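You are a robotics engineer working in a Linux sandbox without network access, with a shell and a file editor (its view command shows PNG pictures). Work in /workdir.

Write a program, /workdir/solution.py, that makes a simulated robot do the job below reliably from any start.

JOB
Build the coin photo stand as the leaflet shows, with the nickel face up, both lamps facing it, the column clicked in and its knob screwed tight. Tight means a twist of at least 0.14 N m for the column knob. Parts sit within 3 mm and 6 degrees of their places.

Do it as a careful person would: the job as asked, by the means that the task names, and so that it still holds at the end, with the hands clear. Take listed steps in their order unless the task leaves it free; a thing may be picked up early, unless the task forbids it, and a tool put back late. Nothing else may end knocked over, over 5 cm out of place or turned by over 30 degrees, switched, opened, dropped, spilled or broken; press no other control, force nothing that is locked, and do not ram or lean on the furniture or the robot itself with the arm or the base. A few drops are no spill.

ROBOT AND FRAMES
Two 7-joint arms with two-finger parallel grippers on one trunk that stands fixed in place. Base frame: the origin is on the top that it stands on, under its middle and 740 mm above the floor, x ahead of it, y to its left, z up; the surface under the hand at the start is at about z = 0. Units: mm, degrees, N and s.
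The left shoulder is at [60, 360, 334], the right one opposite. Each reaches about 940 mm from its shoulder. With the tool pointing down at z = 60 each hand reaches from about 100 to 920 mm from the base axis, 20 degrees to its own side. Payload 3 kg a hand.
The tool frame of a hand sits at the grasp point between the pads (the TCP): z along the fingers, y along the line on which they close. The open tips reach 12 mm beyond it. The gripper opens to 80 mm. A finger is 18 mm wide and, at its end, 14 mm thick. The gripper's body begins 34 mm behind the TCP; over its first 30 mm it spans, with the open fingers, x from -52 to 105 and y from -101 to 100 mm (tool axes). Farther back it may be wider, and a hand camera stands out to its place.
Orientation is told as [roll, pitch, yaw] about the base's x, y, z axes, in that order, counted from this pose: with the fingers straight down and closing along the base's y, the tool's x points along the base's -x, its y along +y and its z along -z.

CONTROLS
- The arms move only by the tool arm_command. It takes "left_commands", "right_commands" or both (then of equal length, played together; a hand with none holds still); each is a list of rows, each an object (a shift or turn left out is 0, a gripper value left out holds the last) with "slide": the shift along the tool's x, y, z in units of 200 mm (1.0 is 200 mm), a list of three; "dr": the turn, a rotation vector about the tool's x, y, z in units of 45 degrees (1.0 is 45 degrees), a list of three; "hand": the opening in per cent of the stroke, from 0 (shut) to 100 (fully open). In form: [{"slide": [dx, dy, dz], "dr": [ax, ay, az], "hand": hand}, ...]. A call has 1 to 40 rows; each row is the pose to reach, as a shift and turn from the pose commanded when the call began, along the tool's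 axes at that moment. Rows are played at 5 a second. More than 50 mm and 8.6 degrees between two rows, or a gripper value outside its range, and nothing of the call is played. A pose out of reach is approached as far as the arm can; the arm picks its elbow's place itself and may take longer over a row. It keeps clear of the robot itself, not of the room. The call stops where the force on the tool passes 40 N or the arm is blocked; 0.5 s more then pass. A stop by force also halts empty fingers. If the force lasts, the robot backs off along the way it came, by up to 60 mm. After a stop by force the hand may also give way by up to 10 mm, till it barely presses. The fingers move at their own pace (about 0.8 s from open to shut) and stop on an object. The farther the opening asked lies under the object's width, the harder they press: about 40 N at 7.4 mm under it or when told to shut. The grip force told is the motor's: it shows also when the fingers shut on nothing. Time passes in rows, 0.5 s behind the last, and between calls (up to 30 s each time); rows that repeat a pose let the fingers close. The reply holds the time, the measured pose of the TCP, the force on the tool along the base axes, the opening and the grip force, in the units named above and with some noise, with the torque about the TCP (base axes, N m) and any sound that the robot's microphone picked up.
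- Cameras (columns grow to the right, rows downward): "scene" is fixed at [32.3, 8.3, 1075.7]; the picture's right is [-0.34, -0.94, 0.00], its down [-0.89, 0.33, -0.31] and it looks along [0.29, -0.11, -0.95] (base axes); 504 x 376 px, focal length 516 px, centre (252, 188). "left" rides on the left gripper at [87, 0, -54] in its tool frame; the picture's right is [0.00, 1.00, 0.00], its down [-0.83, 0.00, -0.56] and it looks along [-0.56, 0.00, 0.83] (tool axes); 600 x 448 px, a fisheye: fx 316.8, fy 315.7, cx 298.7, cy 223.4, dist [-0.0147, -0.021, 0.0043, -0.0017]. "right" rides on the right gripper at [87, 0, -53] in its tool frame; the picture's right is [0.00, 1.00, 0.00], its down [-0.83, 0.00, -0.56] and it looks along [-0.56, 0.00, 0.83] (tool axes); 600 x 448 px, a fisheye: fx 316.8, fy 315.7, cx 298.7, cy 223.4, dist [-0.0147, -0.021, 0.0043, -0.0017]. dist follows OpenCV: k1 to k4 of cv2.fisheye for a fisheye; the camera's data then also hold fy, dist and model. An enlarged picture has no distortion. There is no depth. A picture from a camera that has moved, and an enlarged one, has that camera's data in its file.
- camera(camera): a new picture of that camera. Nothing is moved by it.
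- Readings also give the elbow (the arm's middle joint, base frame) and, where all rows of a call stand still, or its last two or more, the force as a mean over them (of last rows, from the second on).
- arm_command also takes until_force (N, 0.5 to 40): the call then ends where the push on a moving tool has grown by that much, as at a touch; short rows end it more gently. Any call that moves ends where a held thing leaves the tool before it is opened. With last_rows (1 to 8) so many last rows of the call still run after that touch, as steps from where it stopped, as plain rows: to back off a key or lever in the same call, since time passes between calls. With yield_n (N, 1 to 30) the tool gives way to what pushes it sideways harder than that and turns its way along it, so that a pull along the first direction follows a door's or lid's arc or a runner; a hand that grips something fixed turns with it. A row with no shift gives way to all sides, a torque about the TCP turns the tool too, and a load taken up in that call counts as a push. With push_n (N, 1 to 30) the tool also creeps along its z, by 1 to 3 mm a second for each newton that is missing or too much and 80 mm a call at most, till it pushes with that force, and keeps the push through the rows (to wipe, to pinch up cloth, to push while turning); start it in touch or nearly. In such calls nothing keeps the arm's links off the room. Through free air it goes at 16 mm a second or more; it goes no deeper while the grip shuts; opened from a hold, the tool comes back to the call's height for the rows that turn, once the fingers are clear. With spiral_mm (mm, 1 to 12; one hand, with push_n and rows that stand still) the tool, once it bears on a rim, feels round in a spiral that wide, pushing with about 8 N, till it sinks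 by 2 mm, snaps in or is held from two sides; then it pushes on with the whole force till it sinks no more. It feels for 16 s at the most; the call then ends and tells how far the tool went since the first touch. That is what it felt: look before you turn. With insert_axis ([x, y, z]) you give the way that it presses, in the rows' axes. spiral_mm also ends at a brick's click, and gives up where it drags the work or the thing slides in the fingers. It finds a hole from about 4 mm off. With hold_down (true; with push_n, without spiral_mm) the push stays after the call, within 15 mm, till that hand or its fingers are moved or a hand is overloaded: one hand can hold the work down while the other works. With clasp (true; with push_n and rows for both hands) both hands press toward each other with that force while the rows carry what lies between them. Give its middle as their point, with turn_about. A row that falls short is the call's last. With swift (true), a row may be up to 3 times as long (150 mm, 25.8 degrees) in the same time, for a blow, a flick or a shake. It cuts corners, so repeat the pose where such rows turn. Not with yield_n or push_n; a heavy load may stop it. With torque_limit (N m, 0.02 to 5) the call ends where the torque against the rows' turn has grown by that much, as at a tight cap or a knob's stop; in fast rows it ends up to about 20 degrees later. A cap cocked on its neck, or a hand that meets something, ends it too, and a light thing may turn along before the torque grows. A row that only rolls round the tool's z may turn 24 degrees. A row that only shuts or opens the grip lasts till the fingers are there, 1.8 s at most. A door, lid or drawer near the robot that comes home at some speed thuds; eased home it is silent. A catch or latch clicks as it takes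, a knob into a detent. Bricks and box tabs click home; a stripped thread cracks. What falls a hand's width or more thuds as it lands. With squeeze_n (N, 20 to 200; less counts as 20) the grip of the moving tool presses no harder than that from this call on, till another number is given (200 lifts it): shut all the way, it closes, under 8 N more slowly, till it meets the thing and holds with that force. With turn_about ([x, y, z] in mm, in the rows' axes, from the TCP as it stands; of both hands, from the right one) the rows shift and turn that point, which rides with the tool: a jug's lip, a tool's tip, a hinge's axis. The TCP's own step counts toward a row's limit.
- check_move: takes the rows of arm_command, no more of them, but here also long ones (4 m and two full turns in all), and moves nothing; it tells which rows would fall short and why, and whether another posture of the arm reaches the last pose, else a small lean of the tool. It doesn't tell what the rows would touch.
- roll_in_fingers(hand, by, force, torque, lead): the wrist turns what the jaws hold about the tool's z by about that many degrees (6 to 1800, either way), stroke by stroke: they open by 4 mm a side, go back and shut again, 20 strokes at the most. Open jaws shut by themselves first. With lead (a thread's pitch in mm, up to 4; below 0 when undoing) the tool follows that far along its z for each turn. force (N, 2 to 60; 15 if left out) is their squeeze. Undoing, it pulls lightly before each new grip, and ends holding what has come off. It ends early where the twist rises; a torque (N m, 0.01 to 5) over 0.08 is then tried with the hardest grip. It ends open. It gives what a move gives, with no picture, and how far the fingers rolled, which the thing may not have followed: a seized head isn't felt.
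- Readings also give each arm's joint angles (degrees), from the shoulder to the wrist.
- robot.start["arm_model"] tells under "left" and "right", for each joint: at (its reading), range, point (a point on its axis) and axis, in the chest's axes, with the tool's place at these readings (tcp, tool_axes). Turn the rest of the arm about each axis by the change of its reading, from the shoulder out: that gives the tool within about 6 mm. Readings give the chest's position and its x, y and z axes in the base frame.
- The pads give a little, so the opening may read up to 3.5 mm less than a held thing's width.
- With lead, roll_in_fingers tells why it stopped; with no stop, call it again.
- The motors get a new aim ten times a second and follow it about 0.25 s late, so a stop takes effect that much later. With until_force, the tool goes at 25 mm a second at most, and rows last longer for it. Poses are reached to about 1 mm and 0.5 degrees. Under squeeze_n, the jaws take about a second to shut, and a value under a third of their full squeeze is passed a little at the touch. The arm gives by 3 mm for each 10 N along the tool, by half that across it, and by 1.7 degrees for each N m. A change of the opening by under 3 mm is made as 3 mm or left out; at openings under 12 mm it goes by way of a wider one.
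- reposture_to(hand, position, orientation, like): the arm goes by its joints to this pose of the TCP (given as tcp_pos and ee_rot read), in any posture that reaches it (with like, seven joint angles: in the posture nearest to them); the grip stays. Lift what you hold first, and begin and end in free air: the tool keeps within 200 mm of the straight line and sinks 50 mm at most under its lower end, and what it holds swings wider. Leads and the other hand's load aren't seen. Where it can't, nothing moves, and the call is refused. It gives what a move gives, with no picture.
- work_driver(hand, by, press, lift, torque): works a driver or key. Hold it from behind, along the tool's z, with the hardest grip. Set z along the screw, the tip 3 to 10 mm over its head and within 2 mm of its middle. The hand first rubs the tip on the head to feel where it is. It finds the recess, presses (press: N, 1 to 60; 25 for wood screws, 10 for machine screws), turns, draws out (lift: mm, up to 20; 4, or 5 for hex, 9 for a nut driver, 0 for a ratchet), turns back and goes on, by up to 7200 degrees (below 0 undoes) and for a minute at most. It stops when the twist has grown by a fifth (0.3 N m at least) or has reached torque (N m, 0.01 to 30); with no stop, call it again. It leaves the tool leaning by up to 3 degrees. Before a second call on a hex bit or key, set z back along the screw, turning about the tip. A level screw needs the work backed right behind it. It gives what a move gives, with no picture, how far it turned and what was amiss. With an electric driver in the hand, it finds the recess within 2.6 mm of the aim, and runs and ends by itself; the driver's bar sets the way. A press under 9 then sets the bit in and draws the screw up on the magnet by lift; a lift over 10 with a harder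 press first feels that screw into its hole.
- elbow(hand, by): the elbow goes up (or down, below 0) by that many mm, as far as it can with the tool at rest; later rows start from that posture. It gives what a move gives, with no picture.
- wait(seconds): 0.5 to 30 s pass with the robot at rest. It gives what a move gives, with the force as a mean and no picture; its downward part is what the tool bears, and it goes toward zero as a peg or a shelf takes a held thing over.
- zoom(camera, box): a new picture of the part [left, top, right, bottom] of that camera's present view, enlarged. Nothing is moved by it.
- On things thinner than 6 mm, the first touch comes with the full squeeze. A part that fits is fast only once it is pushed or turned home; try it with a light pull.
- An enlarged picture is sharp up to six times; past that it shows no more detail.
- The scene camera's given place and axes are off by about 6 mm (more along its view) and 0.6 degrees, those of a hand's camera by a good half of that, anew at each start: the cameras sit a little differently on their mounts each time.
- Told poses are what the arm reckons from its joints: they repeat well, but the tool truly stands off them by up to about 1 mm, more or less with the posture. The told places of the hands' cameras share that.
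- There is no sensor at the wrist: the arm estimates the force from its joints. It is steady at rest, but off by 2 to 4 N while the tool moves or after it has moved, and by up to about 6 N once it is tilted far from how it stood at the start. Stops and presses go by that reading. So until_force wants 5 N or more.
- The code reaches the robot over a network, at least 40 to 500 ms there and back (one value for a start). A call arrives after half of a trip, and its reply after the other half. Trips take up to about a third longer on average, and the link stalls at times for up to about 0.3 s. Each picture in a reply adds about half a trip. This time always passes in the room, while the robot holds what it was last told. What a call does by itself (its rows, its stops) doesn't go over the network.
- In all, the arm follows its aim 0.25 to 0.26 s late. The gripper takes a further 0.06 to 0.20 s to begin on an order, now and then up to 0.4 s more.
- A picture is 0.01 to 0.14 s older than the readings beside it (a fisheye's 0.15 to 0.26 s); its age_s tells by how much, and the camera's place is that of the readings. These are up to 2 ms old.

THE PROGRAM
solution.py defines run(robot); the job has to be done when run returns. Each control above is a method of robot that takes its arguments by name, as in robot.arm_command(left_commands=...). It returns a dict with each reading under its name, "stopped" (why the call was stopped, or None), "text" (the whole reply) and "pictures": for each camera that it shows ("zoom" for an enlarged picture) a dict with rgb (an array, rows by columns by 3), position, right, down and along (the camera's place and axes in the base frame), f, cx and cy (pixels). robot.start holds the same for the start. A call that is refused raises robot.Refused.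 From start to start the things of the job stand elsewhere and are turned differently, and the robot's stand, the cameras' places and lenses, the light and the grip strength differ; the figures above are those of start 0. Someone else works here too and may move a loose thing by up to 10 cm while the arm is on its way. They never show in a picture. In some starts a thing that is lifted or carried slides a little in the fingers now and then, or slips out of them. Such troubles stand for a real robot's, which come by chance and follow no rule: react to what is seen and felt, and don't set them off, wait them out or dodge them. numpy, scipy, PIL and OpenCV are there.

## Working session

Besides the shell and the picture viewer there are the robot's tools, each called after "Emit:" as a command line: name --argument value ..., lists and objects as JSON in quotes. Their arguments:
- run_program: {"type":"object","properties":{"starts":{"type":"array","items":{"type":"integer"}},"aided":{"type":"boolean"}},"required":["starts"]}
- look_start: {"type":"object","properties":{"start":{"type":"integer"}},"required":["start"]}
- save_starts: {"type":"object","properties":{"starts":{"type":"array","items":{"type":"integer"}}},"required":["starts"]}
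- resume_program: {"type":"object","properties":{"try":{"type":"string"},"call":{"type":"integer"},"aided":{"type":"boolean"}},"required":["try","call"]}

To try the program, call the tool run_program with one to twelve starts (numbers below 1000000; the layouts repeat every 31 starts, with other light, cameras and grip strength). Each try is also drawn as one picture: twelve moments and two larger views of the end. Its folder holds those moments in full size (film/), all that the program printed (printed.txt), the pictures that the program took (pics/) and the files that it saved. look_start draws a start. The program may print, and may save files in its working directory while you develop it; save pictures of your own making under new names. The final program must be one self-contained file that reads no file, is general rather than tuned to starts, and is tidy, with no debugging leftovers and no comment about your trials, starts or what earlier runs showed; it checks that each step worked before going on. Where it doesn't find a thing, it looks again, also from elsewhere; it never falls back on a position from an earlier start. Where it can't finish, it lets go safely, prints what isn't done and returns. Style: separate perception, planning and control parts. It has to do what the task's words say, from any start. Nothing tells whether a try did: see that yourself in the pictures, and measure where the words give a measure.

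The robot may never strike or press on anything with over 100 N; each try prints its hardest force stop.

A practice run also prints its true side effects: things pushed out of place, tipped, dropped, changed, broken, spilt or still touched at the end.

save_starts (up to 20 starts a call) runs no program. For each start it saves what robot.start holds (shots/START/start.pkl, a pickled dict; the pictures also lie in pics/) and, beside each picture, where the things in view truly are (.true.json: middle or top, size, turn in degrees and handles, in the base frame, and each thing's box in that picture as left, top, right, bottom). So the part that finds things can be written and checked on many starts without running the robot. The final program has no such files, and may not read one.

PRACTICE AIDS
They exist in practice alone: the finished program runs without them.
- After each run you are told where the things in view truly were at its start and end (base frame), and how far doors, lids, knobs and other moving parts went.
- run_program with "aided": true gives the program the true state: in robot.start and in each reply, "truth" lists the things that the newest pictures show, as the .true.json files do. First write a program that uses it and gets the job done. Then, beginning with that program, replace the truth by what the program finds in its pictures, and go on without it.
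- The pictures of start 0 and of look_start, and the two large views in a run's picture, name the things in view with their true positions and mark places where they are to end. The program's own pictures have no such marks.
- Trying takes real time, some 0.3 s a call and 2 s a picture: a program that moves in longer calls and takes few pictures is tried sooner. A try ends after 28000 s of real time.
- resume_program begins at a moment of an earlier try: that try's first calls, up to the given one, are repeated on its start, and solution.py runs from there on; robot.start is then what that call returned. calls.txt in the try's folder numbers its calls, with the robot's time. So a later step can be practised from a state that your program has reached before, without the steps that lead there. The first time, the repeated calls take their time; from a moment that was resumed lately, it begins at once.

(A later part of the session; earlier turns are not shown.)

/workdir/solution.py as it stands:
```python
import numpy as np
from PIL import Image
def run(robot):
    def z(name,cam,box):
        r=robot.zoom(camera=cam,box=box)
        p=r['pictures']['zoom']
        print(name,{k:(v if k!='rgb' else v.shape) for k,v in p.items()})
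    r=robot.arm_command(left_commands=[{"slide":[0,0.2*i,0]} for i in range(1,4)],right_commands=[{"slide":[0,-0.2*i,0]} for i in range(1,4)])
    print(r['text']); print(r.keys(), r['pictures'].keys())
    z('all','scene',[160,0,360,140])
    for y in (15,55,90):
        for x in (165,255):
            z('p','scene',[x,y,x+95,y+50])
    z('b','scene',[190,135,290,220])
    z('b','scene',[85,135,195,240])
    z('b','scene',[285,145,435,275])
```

```bash
cd /workdir; ls -R runs/003_start15; head -c 2500 runs/003_start15/printed.txt; cat runs/003_start15/calls.txt | head -20; cat > dev/mont.py <<'E'
import sys,cv2,numpy as np
out,cols=sys.argv[1],int(sys.argv[2]); fs=sys.argv[3:]
ims=[cv2.imread(f) for f in fs]
h=max(i.shape[0] for i in ims); w=max(i.shape[1] for i in ims)
rows=(len(ims)+cols-1)//cols
M=np.zeros((rows*h,cols*w,3),np.uint8)
for k,i in enumerate(ims):
    y,x=k//cols*h,k%cols*w
    M[y:y+i.shape[0],x:x+i.shape[1]]=i
    cv2.putText(M,fs[k].split('/')[-1][:-4],(x+3,y+14),0,0.5,(0,255,255),1)
cv2.imwrite(out,M)
E
python3 dev/mont.py dev/m.png 2 $(ls runs/003_start15/pics/*zoom*.png | sed -n 2,7p);python3 dev/mont.py dev/m2.png 2 $(ls runs/003_start15/pics/*zoom*.png | sed -n '1p;8,10p')
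```

```text
runs/003_start15:
calls.txt
film
film.png
pics
printed.txt
solution.py

runs/003_start15/film:
00_0s.png
01_0s.png
02_0s.png
03_0s.png
04_0s.png
05_0s.png
06_3s.png
07_3s.png
08_3s.png
09_3s.png
10_3s.png
11_3s.png

runs/003_start15/pics:
000_left.json
000_left.png
000_right.json
000_right.png
000_scene.json
000_scene.png
002_zoom.json
002_zoom.png
003_zoom.json
003_zoom.png
004_zoom.json
004_zoom.png
005_zoom.json
005_zoom.png
006_zoom.json
006_zoom.png
007_zoom.json
007_zoom.png
008_zoom.json
008_zoom.png
009_zoom.json
009_zoom.png
010_zoom.json
010_zoom.png
011_zoom.json
011_zoom.png
time: 1.4
left_tcp_pos: [548.7, 415.9, 272.7]
left_ee_rot: [-0.1, 0.1, 0.0]
left_force: [-0.4, -1.2, -0.1]
left_torque: [0.22, -0.07, 0.01]
left_gripper_width: 79.9
left_grip_force: 0.0
left_joint angles: [-1.8, -5.3, -4.7, 134.1, -0.5, 51.3, -6.2]
left_elbow: [113.0, 367.9, 655.9]
right_tcp_pos: [588.5, -318.6, 324.4]
right_ee_rot: [0.1, 0.1, 0.1]
right_force: [-1.5, 0.7, 0.3]
right_torque: [0.01, 0.02, 0.04]
right_gripper_width: 79.9
right_grip_force: 0.1
right_joint angles: [5.9, -2.4, -1.4, 122.6, 0.0, 60.0, 4.4]
right_elbow: [129.1, -355.0, 652.8]
left joints allow a turn about the tool's z of: [200.0, -120.0]
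right joints allow a turn about the tool's z of: [110.0, -210.0]
chest position: [-0.0, -0.1, 334.0]
chest axes: [[1.0, 0.0, 0.0], [0.0, 1.0, 0.0], [0.0, 0.0, 1.0]]
dict_keys(['stopped', 'text', 'time', 'left_tcp_pos', 'left_ee_rot', 'left_force', 'left_torque', 'left_gripper_width', 'left_grip_force', 'left_joint angles', 'left_elbow', 'right_tcp_pos', 'right_ee_rot', 'right_force', 'right_torque', 'right_gripper_width', 'right_grip_force', 'right_joint angles', 'right_elbow', "left joints allow a turn about the tool's z of", "right joints allow a turn about the tool's z of", 'chest position', 'chest axes', 'truth', 'pictures']) dict_keys([])
all {'position': array([ 106.7,   13.3, 1065. ]), 'right': array([ 0.0767, -0.9971,  0.    ]), 'down': array([-0.9698, -0.0746, -0.2324]), 'along': array([ 0.2317,  0.0178, -0.9726]), 'f': 1082.8, 'cx': 231.8, 'cy': 473.8, 'age_s': 0.097, 'rgb': (376, 504, 3)}
p {'position': array([ 106.7,   13.3, 1065. ]), 'right': array([ 0.0767, -0.9971,  0.    ]), 'down': array([-0.9698, -0.0746, -0.2324]), 'along': array([ 0.2317,  0.0178, -0.9726]), 'f': 2279.5, 'cx': 461.6, 'cy': 973.2, 'age_s': 0.077, 'rgb': (376, 504, 3)}
p {'position': array([ 106.7,   13.3, 1065. ]), 'right': array([ 0.0767, -0.9971,  0.    ]), 'down': array([-0.9698, -0.0746, -0.2324]), 'along': array([ 0.2317,  0.0178, -0.9726]), 'f': 2279.5, 'cx': -15.9, 'cy': 973.2, 'age_s': 0.115, 'rgb': (376, 504, 3)}
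p {'position': array([ 106.7,   13.3, 1065. ]), 'right': array([ 0.0767, -0.9971,  0.    ]), 'down': array([-0.9698, -0.0746, -0.2324]), 'along': array([ 0.2317,  0.0178, -0.9726]), 'f': 2279.5, 'cx': 461.6, 'cy': 761.0, 'age_s': 0.075, 'rgb': (376, 504, 3)}
p {'position': array([ 106.7,   13.3, 1065. ]), 'right': array([ 0.0767, -0.9971,  0.    ]), 'down': array([-0.9698, -0.0746, -0.2324]), 'along': array([ 0.2317,  0.0178, -0.9726]), 'f': 1 1.4 s arm_command
2 1.5 s zoom
3 1.6 s zoom
4 1.8 s zoom
5 2.0 s zoom
6 2.2 s zoom
7 2.3 s zoom
8 2.5 s zoom
9 2.7 s zoom
10 2.8 s zoom
11 3.0 s zoom
```

View /workdir/dev/m.png

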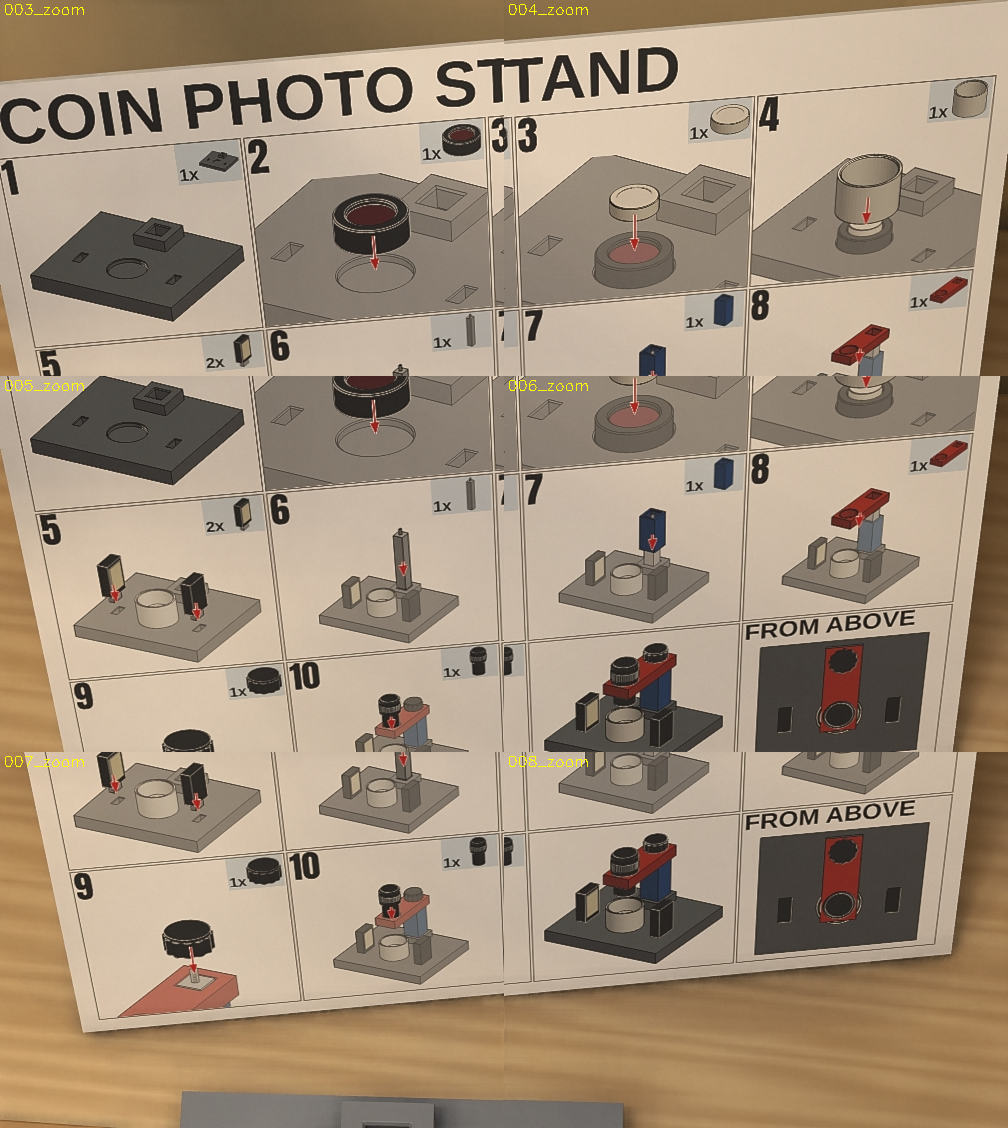

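View /workdir/dev/m2.png

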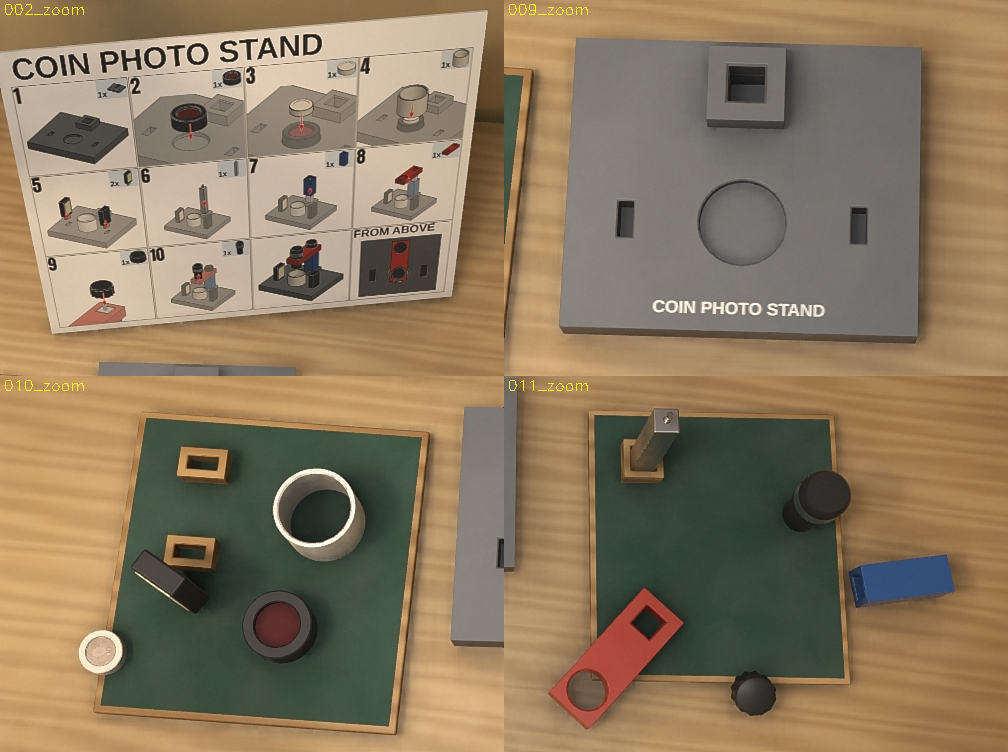

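View /workdir/runs/003_start15/film.png

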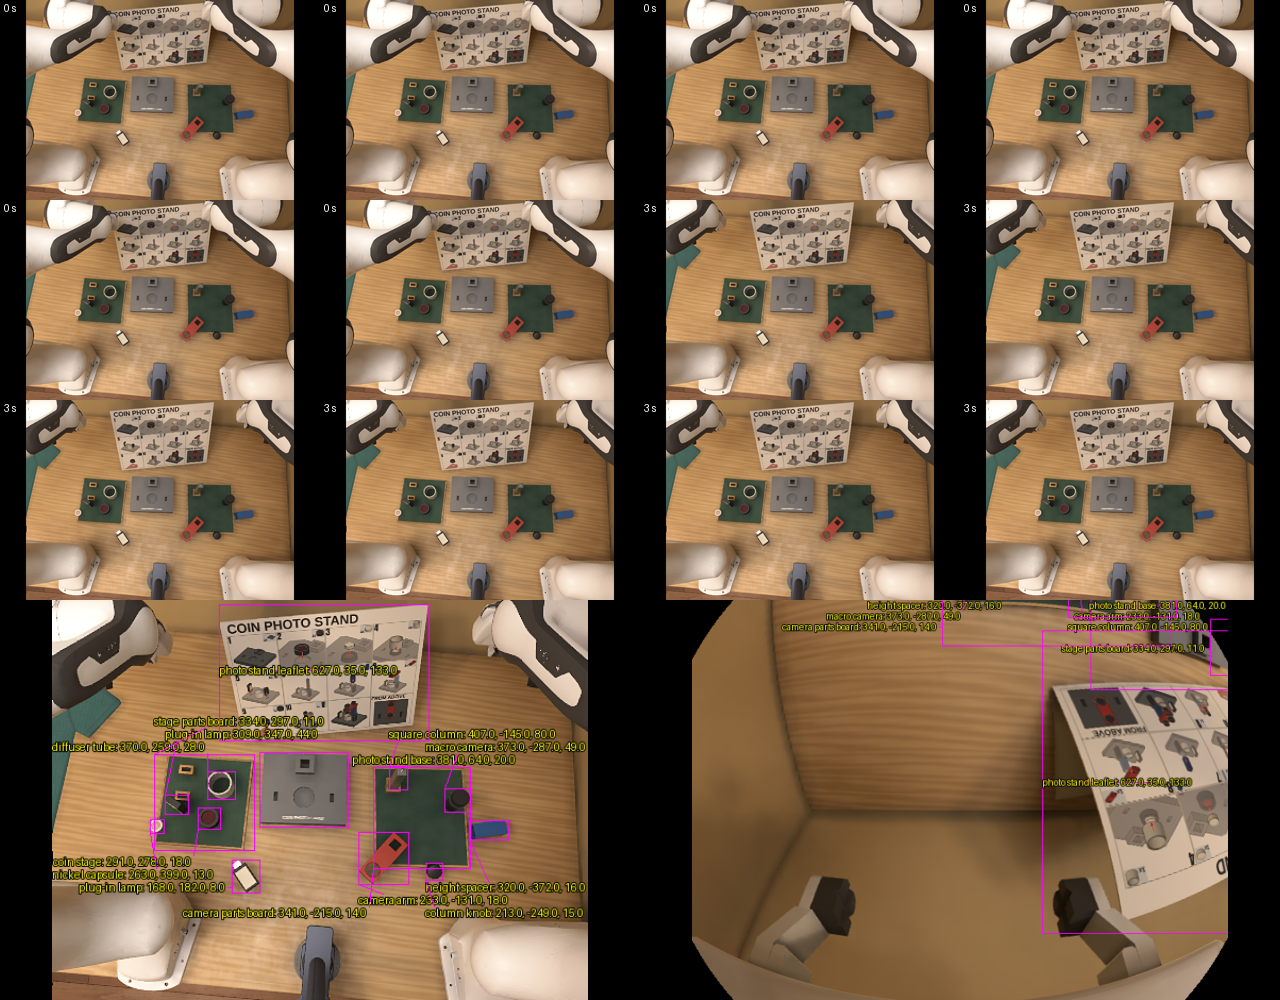

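```bash
cd /workdir; cat > dev/lib0.py <<'E'
import numpy as np, time, pickle
from scipy.spatial.transform import Rotation as Rot
R0=np.diag([-1.,1,-1])
def pose(p,R=np.eye(3)):
    T=np.eye(4);T[:3,:3]=R;T[:3,3]=p;return T
def inv(T): return pose(-T[:3,:3].T@T[:3,3],T[:3,:3].T)
def rpy(a): return Rot.from_euler('xyz',a,degrees=True).as_matrix()@R0
def tool(p,yaw=0,pitch=0,roll=0): return pose(p,rpy([roll,pitch,yaw]))
MOUNT=pose([87,0,-54],np.array([[0,1,0],[-.8272,0,-.562],[-.562,0,.8272]]).T)
def look_at(pt,dist,yaw,pitch,off=-10):
    R=rpy([0,pitch,yaw]); a=np.radians(34.2+off); d=R@np.array([-np.sin(a),0,np.cos(a)])
    c=np.array(pt,float)-dist*d
    return pose(c-R@MOUNT[:3,3],R)
class Bot:
    def __init__(s,robot): s.r=robot; s.last=robot.start
    def T(s,h): return pose(s.last[h+'_tcp_pos'],rpy(s.last[h+'_ee_rot']))
    def rows(s,h,G,step=45,ang=8,n=None,hand=None):
        D=inv(s.T(h))@G; rv=Rot.from_matrix(D[:3,:3]).as_rotvec(degrees=True)
        n=n or max(1,int(np.ceil(max(np.linalg.norm(D[:3,3])/step,np.linalg.norm(rv)/ang))))
        rows=[{'slide':(D[:3,3]*i/n/200).tolist(),'dr':(rv*i/n/45).tolist()} for i in range(1,n+1)]
        if hand is not None:
            for r in rows: r['hand']=hand
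        return rows
    def go(s,h,G,step=45,ang=8,hand=None,**k):
        t=time.time()
        s.last=s.r.arm_command(**{h+'_commands':s.rows(h,G,step,ang,hand=hand)},**k)
        D=inv(G)@s.T(h)
        print('go',h,G[:3,3].round(1),'err',D[:3,3].round(1),Rot.from_matrix(D[:3,:3]).as_rotvec(degrees=True).round(1),'stop',s.last['stopped'],'q',s.last[h+'_joint angles'],'F',s.last[h+'_force'],'t %.1f rt %.1f'%(s.last['time'],time.time()-t),flush=True)
        return s.last
    def cam(s,h):
        t=time.time(); r=s.r.camera(camera=h); print('cam rt %.1f'%(time.time()-t)); return r['pictures'][h]
    def zoom_at(s,h,pt,half):
        C=s.T(h)@MOUNT; q=C[:3,:3].T@(np.array(pt)-C[:3,3]); r=np.hypot(q[0],q[1]); th=np.arctan2(r,q[2]); td=th*(1-.0147*th**2-.021*th**4)
        u=298.7+316.8*td*q[0]/r; v=223.4+315.7*td*q[1]/r; w=half/np.linalg.norm(q)*316
        box=[max(0,int(u-w*1.33)),max(0,int(v-w)),min(600,int(u+w*1.33)),min(448,int(v+w))]
        t=time.time(); p=s.r.zoom(camera=h,box=box)['pictures']['zoom']; print('zoom',box,{k:v for k,v in p.items() if k!='rgb'},'rt %.1f'%(time.time()-t)); return p
E
cat dev/lib0.py > solution.py; cat >> solution.py <<'E'
def run(robot):
    import os,sys
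    print(os.getcwd(), os.cpu_count(), sys.version)
    b=Bot(robot)
    b.go('left',tool([450,330,340]))
    b.go('right',tool([450,-300,340]))
    b.go('left',tool([330,330,320],0,20)); b.cam('left')
    b.go('right',tool([330,-300,320],0,20)); b.cam('right')
    c=[381,64,20]
    for yaw,pitch in ((0,20),(-60,0),(-120,0),(60,0)):
        b.go('left',look_at(c,280,yaw,pitch)); b.cam('left'); b.zoom_at('left',c,125)
    b.go('left',tool([400,330,320],0,0))
    for (x,y,z) in [(210,-480,20),(230,-400,20),(260,-400,20),(290,-400,20),(160,-246,10)]:
        for yaw in (0,90,-90):
            r=robot.check_move(right_commands=b.rows('right',tool([x,y,z],yaw),n=10)); print(x,y,z,yaw,r['text'],[k for k in r])
E
```

```text
(no output)
```

Emit:
run_program --starts '[15]'

```text
start 15: the program ran to its end; ended at 24 s after 34 calls; force stops 0; side effects: none; picture: runs/004_start15/film.png
truly, at the start (base frame, mm): photo stand base middle [381.0, 64.0, 20.0], turned -87.0 degrees; coin stage middle [291.0, 278.0, 18.0], turned 94.0 degrees; nickel capsule middle [263.0, 399.0, 13.0], turned 9.0 degrees; diffuser tube middle [370.0, 259.0, 28.0], turned 52.0 degrees; plug-in lamp middle [309.0, 347.0, 44.0], turned -119.0 degrees; plug-in lamp middle [168.0, 182.0, 8.0], turned 131.0 degrees; height spacer middle [320.0, -372.0, 16.0], turned -168.0 degrees; camera arm middle [233.0, -131.0, 18.0], turned -128.0 degrees; macro camera middle [373.0, -287.0, 49.0], turned -61.0 degrees; square column middle [407.0, -145.0, 80.0], turned -86.0 degrees; column knob middle [213.0, -249.0, 15.0], turned -38.0 degrees; photo stand leaflet middle [627.0, 35.0, 133.0], turned -79.0 degrees; stage parts board middle [334.0, 297.0, 11.0], turned -89.0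 degrees; camera parts board middle [341.0, -215.0, 14.0], turned -86.0 degrees
truly, at the end (base frame, mm): photo stand base middle [381.0, 64.0, 20.0], turned -87.0 degrees; coin stage middle [291.0, 278.0, 18.0], turned 94.0 degrees; nickel capsule middle [263.0, 399.0, 13.0], turned 9.0 degrees; diffuser tube middle [370.0, 259.0, 28.0], turned 52.0 degrees; plug-in lamp middle [309.0, 347.0, 44.0], turned -119.0 degrees; plug-in lamp middle [168.0, 182.0, 8.0], turned 131.0 degrees; height spacer middle [320.0, -372.0, 16.0], turned -168.0 degrees; camera arm middle [233.0, -131.0, 18.0], turned -128.0 degrees; macro camera middle [373.0, -287.0, 49.0], turned -61.0 degrees; square column middle [407.0, -145.0, 80.0], turned -86.0 degrees; column knob middle [213.0, -249.0, 15.0], turned -38.0 degrees; photo stand leaflet middle [627.0, 35.0, 133.0], turned -79.0 degrees; stage parts board middle [334.0, 297.0, 11.0], turned -89.0 degrees; camera parts board middle [341.0, -215.0, 14.0], turned -86.0 degrees
26.0 mm and 2.0 degrees; no clear posture reaches the last pose from here; it does with the tool turned by [-11.0, 11.0, 0.0] degrees about the base axes) ['stopped', 'text', 'right hand would fall short', 'pictures']
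260 -400 20 90 right hand would fall short: row 6, 7, 8, 9, 10 (row 6: the arm would meet the robot's body; short by 24.0 mm and 7.0 degrees; another posture of the arm reaches the last pose) ['stopped', 'text', 'right hand would fall short', 'pictures']
260 -400 20 -90 right hand would fall short: row 6, 7, 8, 9, 10 (row 6: the arm would meet the robot's body; short by 22.0 mm and 7.0 degrees; another posture of the arm reaches the last pose) ['stopped', 'text', 'right hand would fall short', 'pictures']
290 -400 20 0 right hand would fall short: row 8, 9, 10 (row 8: the arm would meet the robot's body; short by 33.0 mm and 2.0 degrees; another posture of the arm reaches the last pose) ['stopped', 'text', 'right hand would fall short', 'pictures']
290 -400 20 90 right hand would fall short: row 7, 8, 9, 10 (row 7: the arm would meet the robot's body; short by 16.0 mm and 5.0 degrees; another posture of the arm reaches the last pose) ['stopped', 'text', 'right hand would fall short', 'pictures']
290 -400 20 -90 right hand would fall short: row 8, 9, 10 (row 8: the arm would meet the robot's body; short by 26.0 mm and 8.0 degrees; another posture of the arm reaches the last pose) ['stopped', 'text', 'right hand would fall short', 'pictures']
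160 -246 10 0 right hand would fall short: row 5, 6, 7, 8, 9, 10 (row 5: the arm would meet the robot's body; short by 19.0 mm and 1.0 degrees; no clear posture reaches the last pose from here; it does with the tool turned by [-21.0, 21.0, 0.0] degrees about the base axes) ['stopped', 'text', 'right hand would fall short', 'pictures']
160 -246 10 90 right hand would fall short: row 5, 6, 7, 8, 9, 10 (row 5: joint 2, 4 at its end (1 is at the shoulder); short by 8.0 mm and 2.0 degrees; no clear posture reaches the last pose from here; it does with the tool turned by [-21.0, 21.0, 0.0] degrees about the base axes) ['stopped', 'text', 'right hand would fall short', 'pictures']
160 -246 10 -90 right hand would fall short: row 5, 6, 7, 8, 9, 10 (row 5: the arm would meet the robot's body; short by 25.0 mm and 7.0 degrees; no clear posture reaches the last pose from here; it does with the tool turned by [-15.0, 0.0, 0.0] degrees about the base axes) ['stopped', 'text', 'right hand would fall short', 'pictures']
```

```bash
cd /workdir; cut -c1-330 runs/004_start15/printed.txt | head -36; ls runs/004_start15/pics | grep png; python3 dev/mont.py dev/m.png 2 $(ls runs/004_start15/pics/*.png | sed -n 4,9p)
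```

```text
/workdir/runs/004_start15 2 3.13.15 (main, Aug  5 2026, 12:25:43) [GCC 15.3.0]
go left [450. 330. 340.] err [-0.1  0.1  0.4] [ 0.  -0.2  0. ] stop None q [3.5, -28.1, 0.8, 145.7, 0.5, 62.2, 4.0] F [0.5, -0.6, 0.5] t 1.2 rt 0.8
go right [ 450. -300.  340.] err [ 0.5  0.3 -0.4] [0. 0. 0.] stop None q [8.7, -27.4, 0.1, 145.0, 0.1, 62.4, 8.7] F [0.5, 0.7, -1.0] t 2.8 rt 0.9
go left [330. 330. 320.] err [-0.1 -0.3 -0.3] [-0.1 -0.2 -0.1] stop None q [4.2, -36.7, 0.9, 152.4, 2.1, 84.1, 4.3] F [0.1, 0.5, 0.2] t 4.0 rt 0.7
cam rt 0.9
go right [ 330. -300.  320.] err [-0.3  0.   0.2] [ 0.  -0.8  0. ] stop None q [9.9, -36.4, 0.2, 152.3, 3.4, 83.0, 9.1] F [0.3, -0.4, 0.3] t 5.4 rt 0.8
cam rt 0.7
go left [423.8  64.  218.7] err [-0.3  1.  -1.6] [ 0.1 -0.2  0. ] stop None q [16.5, 4.3, 18.7, 129.1, 11.2, 63.5, 28.9] F [0.0, 0.6, -0.3] t 8.4 rt 1.6
cam rt 0.8
zoom [111, 26, 484, 307] {'position': array([361. ,  64.8, 299.8]), 'right': array([-5.0e-04,  1.0e+00, -1.3e-03]), 'down': array([9.688e-01, 8.000e-04, 2.481e-01]), 'along': array([ 0.2481, -0.0012, -0.9688]), 'f': 362.9, 'cx': 302.6, 'cy': 402.7, 'age_s': 0.174} rt 0.9
go left [367.1  88.1 221.4] err [-0.7 -0.5  0.5] [-0.   0.1  0.1] stop None q [22.6, -14.3, 19.6, 151.9, 7.1, 41.9, -23.7] F [1.4, 0.1, -0.8] t 11.7 rt 1.6
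cam rt 1.0
zoom [111, 26, 487, 309] {'position': array([323.3, 162.4, 274.7]), 'right': array([ 0.8672,  0.4979, -0.001 ]), 'down': array([ 0.4128, -0.7178,  0.5608]), 'along': array([ 0.2786, -0.4867, -0.828 ]), 'f': 358.8, 'cx': 299.1, 'cy': 400.2, 'age_s': 0.2} rt 0.8
go left [394.9  88.1 221.4] err [0.  0.1 0.8] [-0.4 -0.1  0.2] stop None q [27.9, -10.3, 11.4, 148.6, 3.1, 41.2, -83.5] F [-1.8, 1.1, -0.1] t 14.3 rt 1.3
cam rt 1.0
zoom [108, 26, 485, 309] {'position': array([437.8, 163.6, 274.2]), 'right': array([ 0.8653, -0.5014,  0.006 ]), 'down': array([-0.4169, -0.7128,  0.5641]), 'along': array([-0.2784, -0.4905, -0.8258]), 'f': 357.4, 'cx': 304.9, 'cy': 400.5, 'age_s': 0.178} rt 0.9
go left [367.1  39.9 221.4] err [ 0.  -0.2 -0. ] [-0.4 -0.2 -0.2] stop None q [132.0, -62.1, -80.0, 140.1, -64.0, 75.3, -208.7] F [0.3, -0.5, 0.9] t 20.3 rt 3.4
cam rt 0.9
zoom [109, 26, 484, 308] {'position': array([324.3, -35.8, 275.1]), 'right': array([-0.8683,  0.4959,  0.0086]), 'down': array([0.4132, 0.7137, 0.5657]), 'along': array([ 0.2744,  0.4947, -0.8247]), 'f': 360.1, 'cx': 304.9, 'cy': 401.7, 'age_s': 0.195} rt 0.9
go left [400. 330. 320.] err [  30.2 -261.5   88.4] [ -0.2   0.2 -54.8] stop None q [135.7, -98.8, -72.5, 141.0, -81.6, 107.8, -208.6] F [0.1, -0.7, 0.0] t 21.9 rt 0.8
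210 -480 20 0 right hand would fall short: row 5, 6, 7, 8, 9, 10 (row 5: the arm would meet the robot's body; short by 18.0 mm and 1.0 degrees; another posture of the arm reaches the last pose) ['stopped', 'text', 'right hand would fall short', 'pictures']
210 -480 20 90 right hand would fall short: row 5, 6, 7, 8, 9, 10 (row 5: the arm would meet the robot's body; short by 18.0 mm and 5.0 degrees; another posture of the arm reaches the last pose) ['stopped', 'text', 'right hand would fall short', 'pictures']
210 -480 20 -90 right hand would fall short: row 5, 6, 7, 8, 9, 10 (row 5: the arm would meet the robot's body; short by 25.0 mm and 7.0 degrees; another posture of the arm reaches the last pose) ['stopped', 'text', 'right hand would fall short', 'pictures']
230 -400 20 0 right hand would fall short: row 5, 6, 7, 8, 9, 10 (row 5: the arm would meet the robot's body; short by 10.0 mm and 1.0 degrees; no clear posture reaches the last pose from here; it does with the tool turned by [0.0, 30.0, 0.0] degrees about the base axes) ['stopped', 'text', 'right hand would fall short', 'pictur
230 -400 20 90 right hand would fall short: row 5, 6, 7, 8, 9, 10 (row 5: the arm would meet the robot's body; short by 7.0 mm and 2.0 degrees; no clear posture reaches the last pose from here; it does with the tool turned by [0.0, 30.0, 0.0] degrees about the base axes) ['stopped', 'text', 'right hand would fall short', 'pictur
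230 -400 20 -90 right hand would fall short: row 5, 6, 7, 8, 9, 10 (row 5: the arm would meet the robot's body; short by 12.0 mm and 3.0 degrees; no clear posture reaches the last pose from here; it does with the tool turned by [0.0, 30.0, 0.0] degrees about the base axes) ['stopped', 'text', 'right hand would fall short', 'pict
260 -400 20 0 right hand would fall short: row 6, 7, 8, 9, 10 (row 6: the arm would meet the robot's body; short by 26.0 mm and 2.0 degrees; no clear posture reaches the last pose from here; it does with the tool turned by [-11.0, 11.0, 0.0] degrees about the base axes) ['stopped', 'text', 'right hand would fall short', 'picture
260 -400 20 90 right hand would fall short: row 6, 7, 8, 9, 10 (row 6: the arm would meet the robot's body; short by 24.0 mm and 7.0 degrees; another posture of the arm reaches the last pose) ['stopped', 'text', 'right hand would fall short', 'pictures']
260 -400 20 -90 right hand would fall short: row 6, 7, 8, 9, 10 (row 6: the arm would meet the robot's body; short by 22.0 mm and 7.0 degrees; another posture of the arm reaches the last pose) ['stopped', 'text', 'right hand would fall short', 'pictures']
290 -400 20 0 right hand would fall short: row 8, 9, 10 (row 8: the arm would meet the robot's body; short by 33.0 mm and 2.0 degrees; another posture of the arm reaches the last pose) ['stopped', 'text', 'right hand would fall short', 'pictures']
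290 -400 20 90 right hand would fall short: row 7, 8, 9, 10 (row 7: the arm would meet the robot's body; short by 16.0 mm and 5.0 degrees; another posture of the arm reaches the last pose) ['stopped', 'text', 'right hand would fall short', 'pictures']
290 -400 20 -90 right hand would fall short: row 8, 9, 10 (row 8: the arm would meet the robot's body; short by 26.0 mm and 8.0 degrees; another posture of the arm reaches the last pose) ['stopped', 'text', 'right hand would fall short', 'pictures']
160 -246 10 0 right hand would fall short: row 5, 6, 7, 8, 9, 10 (row 5: the arm would meet the robot's body; short by 19.0 mm and 1.0 degrees; no clear posture reaches the last pose from here; it does with the tool turned by [-21.0, 21.0, 0.0] degrees about the base axes) ['stopped', 'text', 'right hand would fall short', 'pict
160 -246 10 90 right hand would fall short: row 5, 6, 7, 8, 9, 10 (row 5: joint 2, 4 at its end (1 is at the shoulder); short by 8.0 mm and 2.0 degrees; no clear posture reaches the last pose from here; it does with the tool turned by [-21.0, 21.0, 0.0] degrees about the base axes) ['stopped', 'text', 'right hand would fall shor
160 -246 10 -90 right hand would fall short: row 5, 6, 7, 8, 9, 10 (row 5: the arm would meet the robot's body; short by 25.0 mm and 7.0 degrees; no clear posture reaches the last pose from here; it does with the tool turned by [-15.0, 0.0, 0.0] degrees about the base axes) ['stopped', 'text', 'right hand would fall short', 'pic
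000_left.png
000_right.png
000_scene.png
004_left.png
007_right.png
009_left.png
010_zoom.png
013_left.png
014_zoom.png
016_left.png
017_zoom.png
020_left.png
021_zoom.png
```

View /workdir/dev/m.png

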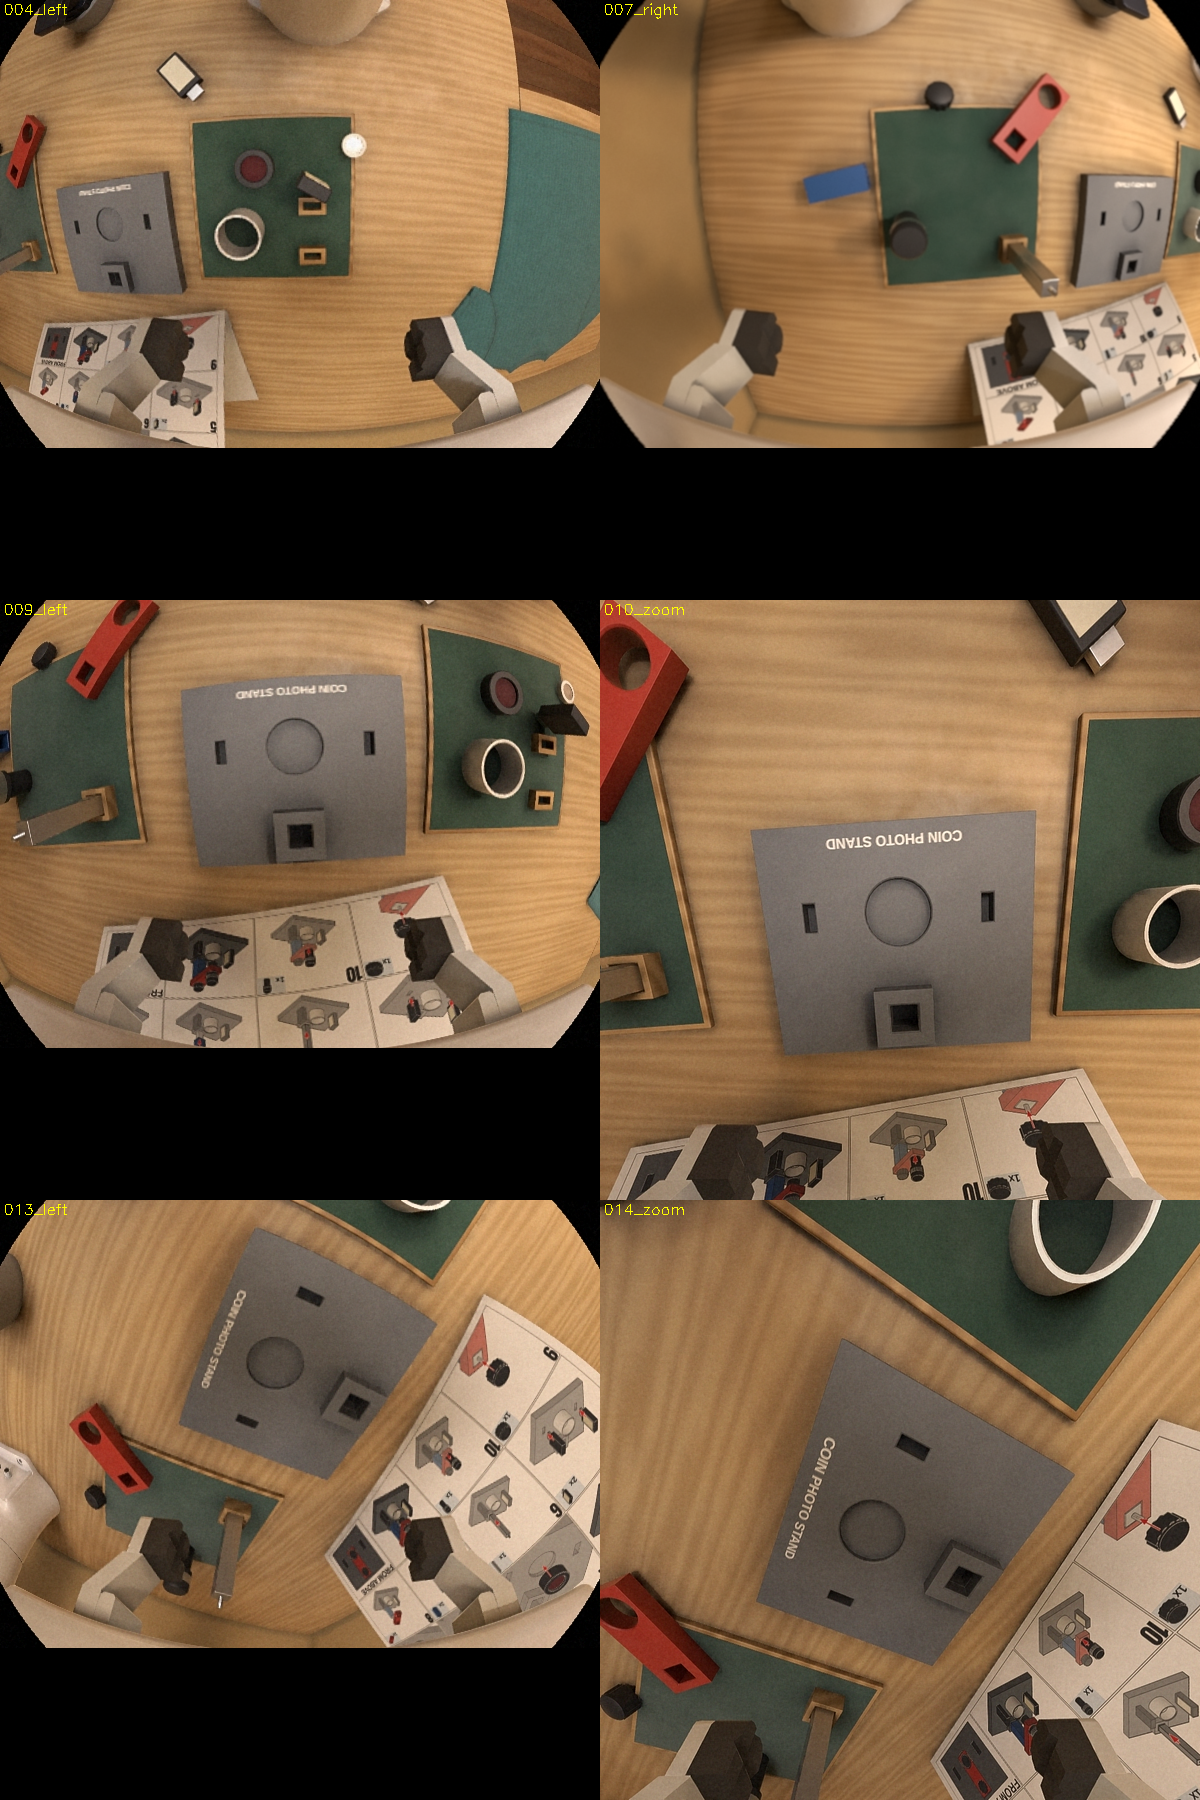

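```bash
cd /workdir; cat > dev/kin.py <<'E'
SHOULDER={'left':np.array([60.,360,334]),'right':np.array([60.,-360,334])}
QLO=np.array([-164,-99,-164,6,-164,-33,-209.]);QHI=np.array([164,99,164,174,164,179,119.])
def rot_batch(axis,a):
    c,s=np.cos(a),np.sin(a); R=np.zeros(np.shape(a)+(3,3)); i,j=(axis+1)%3,(axis+2)%3
    R[...,axis,axis]=1;R[...,i,i]=c;R[...,j,j]=c;R[...,j,i]=s;R[...,i,j]=-s; return R
def fk(h,q):
    q=np.radians(np.asarray(q,float))*(np.array([-1,1,-1,1,-1,1,-1]) if h=='left' else 1)
    R=np.eye(3);p=SHOULDER[h];out=[]
    for k,(ax,off) in enumerate(zip((2,1,2,1,2,1,2),([0,0,0],[0,0,0],[0,0,316],[82.5,0,0],[-82.5,0,384],[0,0,0],[-88,0,0]))):
        p=p+R@np.array(off,float); R=R@rot_batch(ax,q[...,k]); out.append((p,R))
    return p+R@np.array([0,0,207.]),R
def ik(h,T,n=72):
    m=np.array([1,-1 if h=='left' else 1,1]); R=T[:3,:3]*m*m[:,None]; p=(T[:3,3]-SHOULDER[h])*m
    q7=np.radians(np.linspace(QLO[6],QHI[6],n)); R6=R@rot_batch(2,-q7)
    W=p-207*R[:,2]+88*R6[:,:,0]; d2=(W**2).sum(1)
    a,b=np.hypot(316,82.5),np.hypot(384,82.5)
    with np.errstate(invalid='ignore'):
        q4=np.arccos((d2-a*a-b*b)/(2*a*b))+np.arctan2(82.5,316)+np.arctan2(82.5,384)
        w4=np.einsum('nji,j->ni',rot_batch(1,q4),[82.5,0,316])+[-82.5,0,384]
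        w6=np.einsum('nji,nj->ni',R6,W); r=np.hypot(w6[:,0],w6[:,2]); out=[]
        for s in (1,-1):
            q6=s*np.arccos(w4[:,2]/r)-np.arctan2(w6[:,0],w6[:,2])
            w5=np.einsum('nij,nj->ni',rot_batch(1,q6),w6)
            q5=np.arctan2(w4[:,1],w4[:,0])-np.arctan2(w5[:,1],w5[:,0])
            R3=R6@rot_batch(1,-q6)@rot_batch(2,-q5)@rot_batch(1,-q4)
            for t in (1,-1):
                q2=t*np.arccos(R3[:,2,2]); q1=np.arctan2(t*R3[:,1,2],t*R3[:,0,2]); q3=np.arctan2(t*R3[:,2,1],-t*R3[:,2,0])
                q=np.degrees(np.stack([q1,q2,q3,q4,q5,q6,q7],1)); q[:,:6]=(q[:,:6]+180)%360-180; out.append(q)
    q=np.concatenate(out); return q[((q>=QLO+3)&(q<=QHI-3)).all(1)]
def best(h,T,q0=None):
    q=ik(h,T,200)
    if not len(q): return None
    c=(q[:,2]/40)**2+(q[:,4]/90)**2+(q[:,0]/90)**2+(np.maximum(0,20-np.minimum(q-QLO,QHI-q))**2).sum(1)/100
    return q[c.argmin()]
def repo(b,h,T,q=None):
    q=best(h,T) if q is None else q
    if q is None: print('no ik',T[:3,3]); return False
    t=time.time()
    try: b.last=b.r.reposture_to(hand=h,position=T[:3,3].tolist(),orientation=Rot.from_matrix(T[:3,:3]@R0).as_euler('xyz',degrees=True).tolist(),like=q.tolist())
    except b.r.Refused as e: print('refused',h,T[:3,3].round(),q.round(),e); return False
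    D=inv(T)@b.T(h)
    print('repo',h,T[:3,3].round(),'err',D[:3,3].round(1),'q',q.round(),'dq',(b.last[h+'_joint angles']-q).round(1),b.last['stopped'],'t %.1f rt %.1f'%(b.last['time'],time.time()-t)); return True
E
cat dev/lib0.py dev/kin.py > dev/l.py; cd dev; python3 -c "
from l import *
import pickle
d=pickle.load(open('../shots/0/start.pkl','rb'))
for h in('left','right'):
    q=d[h+'_joint angles']; p,R=fk(h,q); print(p,d[h+'_tcp_pos']); qs=ik(h,pose(p,R)); pp,RR=fk(h,qs); print(len(qs),abs(pp-p).max(),abs(RR-R).max(),best(h,pose(p,R)).round(),q)
print(fk('left',[132.0, -62.1, -80.0, 140.1, -64.0, 75.3, -208.7])[0],'367.1 39.9 221.4')
"; cd ..; cat dev/l.py > solution.py; cat >> solution.py <<'E'
def szoom(b,pt,half):
    p=b.r.start['pictures']['scene']; d=np.array(pt)-p['position']; z=d@p['along']; u=p['cx']+p['f']*(d@p['right'])/z; v=p['cy']+p['f']*(d@p['down'])/z; w=half*p['f']/z
    b.r.zoom(camera='scene',box=[int(u-w*1.34),int(v-w),int(u+w*1.34),int(v+w)])
def run(robot):
    b=Bot(robot); np.set_printoptions(suppress=True,linewidth=200)
    repo(b,'left',tool([450,450,360])); print(b.last['text'])
    repo(b,'right',tool([450,-300,360]))
    p=robot.start['pictures']['scene']
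    c=np.array([330,-50,400.]); v=c-p['position']; v/=np.linalg.norm(v); z=np.array([0,1.,0]); z-=v*(z@v); z/=np.linalg.norm(z)
    repo(b,'right',tool([450,-200,400],0,0,45))
    for x in (np.cross(v,z),-np.cross(v,z),v,-v):
        T=pose(c+90*z,np.array([x,np.cross(z,x),z]).T)
        if repo(b,'right',T):
            robot.wait(seconds=0.5); print('T',b.T('right').round(4).tolist()); szoom(b,c,130); szoom(b,c+60*z,60)
E
```

```text
[633.03066231  93.86494946 258.97834333] [633.2, 93.8, 259.3]
32 6.252776074688882e-13 1.0959115559483479e-15 [ 24.  18.   1. 105.  -0.  57.  25.] [19.9, 18.4, 5.5, 105.0, -2.1, 56.7, 26.2]
[ 583.89098612 -374.63965424  265.03293258] [584.1, -374.5, 265.0]
42 2.7284841053187847e-12 5.579338260928296e-15 [-35.   1.  34. 128.  -1.  51.  -1.] [-1.1, 0.6, -0.5, 128.3, 0.0, 51.2, -1.7]
[366.79561785  40.24627795 221.34568839] 367.1 39.9 221.4
```

Emit:
run_program --starts '[15]'

```text
start 15: the program ran to its end; ended at 28 s after 19 calls; force stops 0; side effects: none; picture: runs/005_start15/film.png
truly, at the start (base frame, mm): photo stand base middle [381.0, 64.0, 20.0], turned -87.0 degrees; coin stage middle [291.0, 278.0, 18.0], turned 94.0 degrees; nickel capsule middle [263.0, 399.0, 13.0], turned 9.0 degrees; diffuser tube middle [370.0, 259.0, 28.0], turned 52.0 degrees; plug-in lamp middle [309.0, 347.0, 44.0], turned -119.0 degrees; plug-in lamp middle [168.0, 182.0, 8.0], turned 131.0 degrees; height spacer middle [320.0, -372.0, 16.0], turned -168.0 degrees; camera arm middle [233.0, -131.0, 18.0], turned -128.0 degrees; macro camera middle [373.0, -287.0, 49.0], turned -61.0 degrees; square column middle [407.0, -145.0, 80.0], turned -86.0 degrees; column knob middle [213.0, -249.0, 15.0], turned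 -38.0 degrees; photo stand leaflet middle [627.0, 35.0, 133.0], turned -79.0 degrees; stage parts board middle [334.0, 297.0, 11.0], turned -89.0 degrees; camera parts board middle [341.0, -215.0, 14.0], turned -86.0 degrees
truly, at the end (base frame, mm): photo stand base middle [381.0, 64.0, 20.0], turned -87.0 degrees; coin stage middle [291.0, 278.0, 18.0], turned 94.0 degrees; nickel capsule middle [263.0, 399.0, 13.0], turned 9.0 degrees; diffuser tube middle [370.0, 259.0, 28.0], turned 52.0 degrees; plug-in lamp middle [309.0, 347.0, 44.0], turned -119.0 degrees; plug-in lamp middle [168.0, 182.0, 8.0], turned 131.0 degrees; height spacer middle [320.0, -372.0, 16.0], turned -168.0 degrees; camera arm middle [233.0, -131.0, 18.0], turned -128.0 degrees; square column middle [407.0, -145.0, 80.0], turned -86.0 degrees; column knob middle [213.0, -249.0, 15.0], turned -38.0 degrees; stage parts board middle [334.0, 297.0, 11.0], turned -89.0 degrees; photo stand leaflet middle [627.0, 35.0, 133.0], turned -79.0 degrees
repo left [450. 450. 360.] err [-0.3 -0.1  0.3] q [-13. -27.  -0. 142.  -0.  65. -13.] dq [ 0.6  0.1 -0.6 -0.  -0.3  0.   0.4] None t 2.2 rt 1.0
time: 2.2
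left_tcp_pos: [450.3, 449.9, 359.7]
left_ee_rot: [0.0, 0.1, 0.0]
left_force: [0.8, 1.1, -0.3]
left_torque: [-0.1, 0.16, -0.03]
left_gripper_width: 79.9
left_grip_force: 0.0
left_joint angles: [-12.0, -27.1, -0.9, 141.9, -0.5, 65.3, -12.5]
left_elbow: [-9.0, 346.9, 652.9]
right_tcp_pos: [588.3, -198.1, 323.8]
right_ee_rot: [0.0, 0.1, 0.1]
right_force: [-0.6, 0.2, 0.7]
right_torque: [0.01, 0.05, -0.02]
right_gripper_width: 79.9
right_grip_force: 0.0
right_joint angles: [12.3, 1.4, 4.8, 118.1, -0.1, 60.7, 17.1]
right_elbow: [145.9, -333.9, 648.1]
chest position: [-0.0, -0.1, 334.0]
chest axes: [[1.0, 0.0, 0.0], [0.0, 1.0, 0.0], [0.0, 0.0, 1.0]]
repo right [ 450. -300.  360.] err [ 0.  -0.3  0.2] q [  8. -28.   0. 143.   0.  65.   9.] dq [ 0.5  0.2 -0.6 -0.1 -0.1  0.1 -0.1] None t 4.0 rt 0.8
repo right [ 450. -200.  400.] err [-0.3  0.4  0.1] q [  7. -28.  -1. 143.  49.  68. -15.] dq [ 0.8  0.  -0.6  0.1 -0.2 -0.3  0.1] None t 5.9 rt 0.8
repo right [333.  40. 392.] err [-0.3 -0.4  0. ] q [ 74. -28. -28. 153. 117.  42. 107.] dq [-2.   0.3  1.9  0.2  0.3  0.8  0.7] None t 9.6 rt 1.6
T [[0.95, 0.3109, 0.0295, 332.2], [-0.0017, -0.0894, 0.996, 39.7], [0.3123, -0.9462, -0.0844, 392.6], [0.0, 0.0, 0.0, 1.0]]
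repo right [333.  40. 392.] err [-0.3  0.3 -0.1] q [ 42. -25.   2. 155. 119.  54. -66.] dq [ 1.  -0.1 -0.9 -0.1 -0.  -0.6 -0.2] None t 16.0 rt 2.1
T [[-0.9472, -0.3191, 0.0314, 332.8], [0.0017, 0.0929, 0.9957, 39.6], [-0.3206, 0.9432, -0.0875, 392.7], [0.0, 0.0, 0.0, 1.0]]
repo right [333.  40. 392.] err [0.1 0.2 0.2] q [  37.  -26.    7.  155.  120.   55. -155.] dq [-2.1 -0.1  2.   0.1  0.4  0.9  0.3] None t 20.3 rt 1.3
T [[0.3169, -0.948, 0.0292, 332.4], [-0.0879, 0.0013, 0.9961, 39.8], [-0.9444, -0.3182, -0.0829, 392.1], [0.0, 0.0, 0.0, 1.0]]
repo right [333.  40. 392.] err [-0.2  0.3 -0. ] q [ 39. -25.   5. 155. 120.  55.  25.] dq [ 1.   0.1 -1.1  0.  -0.  -0.2 -0.5] None t 26.8 rt 2.2
T [[-0.3185, 0.9475, 0.0294, 332.9], [0.0883, -0.0012, 0.9961, 39.6], [0.9438, 0.3198, -0.0833, 392.2], [0.0, 0.0, 0.0, 1.0]]
```

```bash
cd /workdir; cat > dev/grid.py <<'E'
import json,glob,cv2,numpy as np,re
Ts=[np.array(json.loads(l[2:])) for l in open('runs/005_start15/printed.txt') if l.startswith('T ')]
fs=sorted(glob.glob('runs/005_start15/pics/*zoom.png'))
ims=[]
for k,(ti,fi,ax) in enumerate([(0,0,0),(0,1,0),(2,4,1),(2,5,1)]):
    T=Ts[ti]; c=json.load(open(fs[fi][:-3]+'json')); im=cv2.imread(fs[fi])
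    R=np.array([c['right'],c['down'],c['along']])
    lim=(170,250) if k%2==0 else (85,130); s=2 if k%2==0 else 4
    a,z=np.meshgrid(np.arange(-lim[0],lim[0],1/s),np.arange(-lim[1],30*2/s,1/s))
    P=np.zeros(a.shape+(3,)); P[...,ax]=a; P[...,2]=z
    q=((P@T[:3,:3].T+T[:3,3])-c['position'])@R.T
    o=cv2.remap(im,(c['cx']+c['f']*q[...,0]/q[...,2]-.5).astype('f4'),(c['cy']+c['f']*q[...,1]/q[...,2]-.5).astype('f4'),cv2.INTER_CUBIC)
    st=50 if k%2==0 else 20
    for v in range(-300,300,st):
        x=int((v+lim[0])*s); y=int((v+lim[1])*s)
        cv2.line(o,(x,0),(x,2000),(255,255,0),1); cv2.putText(o,str(v),(x+2,12),0,.45,(0,255,255))
        cv2.line(o,(0,y),(2000,y),(255,255,0),1); cv2.putText(o,str(v),(2,y-2),0,.45,(0,255,255))
    ims.append(o[:560] if k%2==0 else o[20:580])
cv2.imwrite('dev/m.png',np.vstack([np.hstack(ims[:2]),np.hstack(ims[2:])]))
E
python3 dev/grid.py
```

```text
(no output)
```

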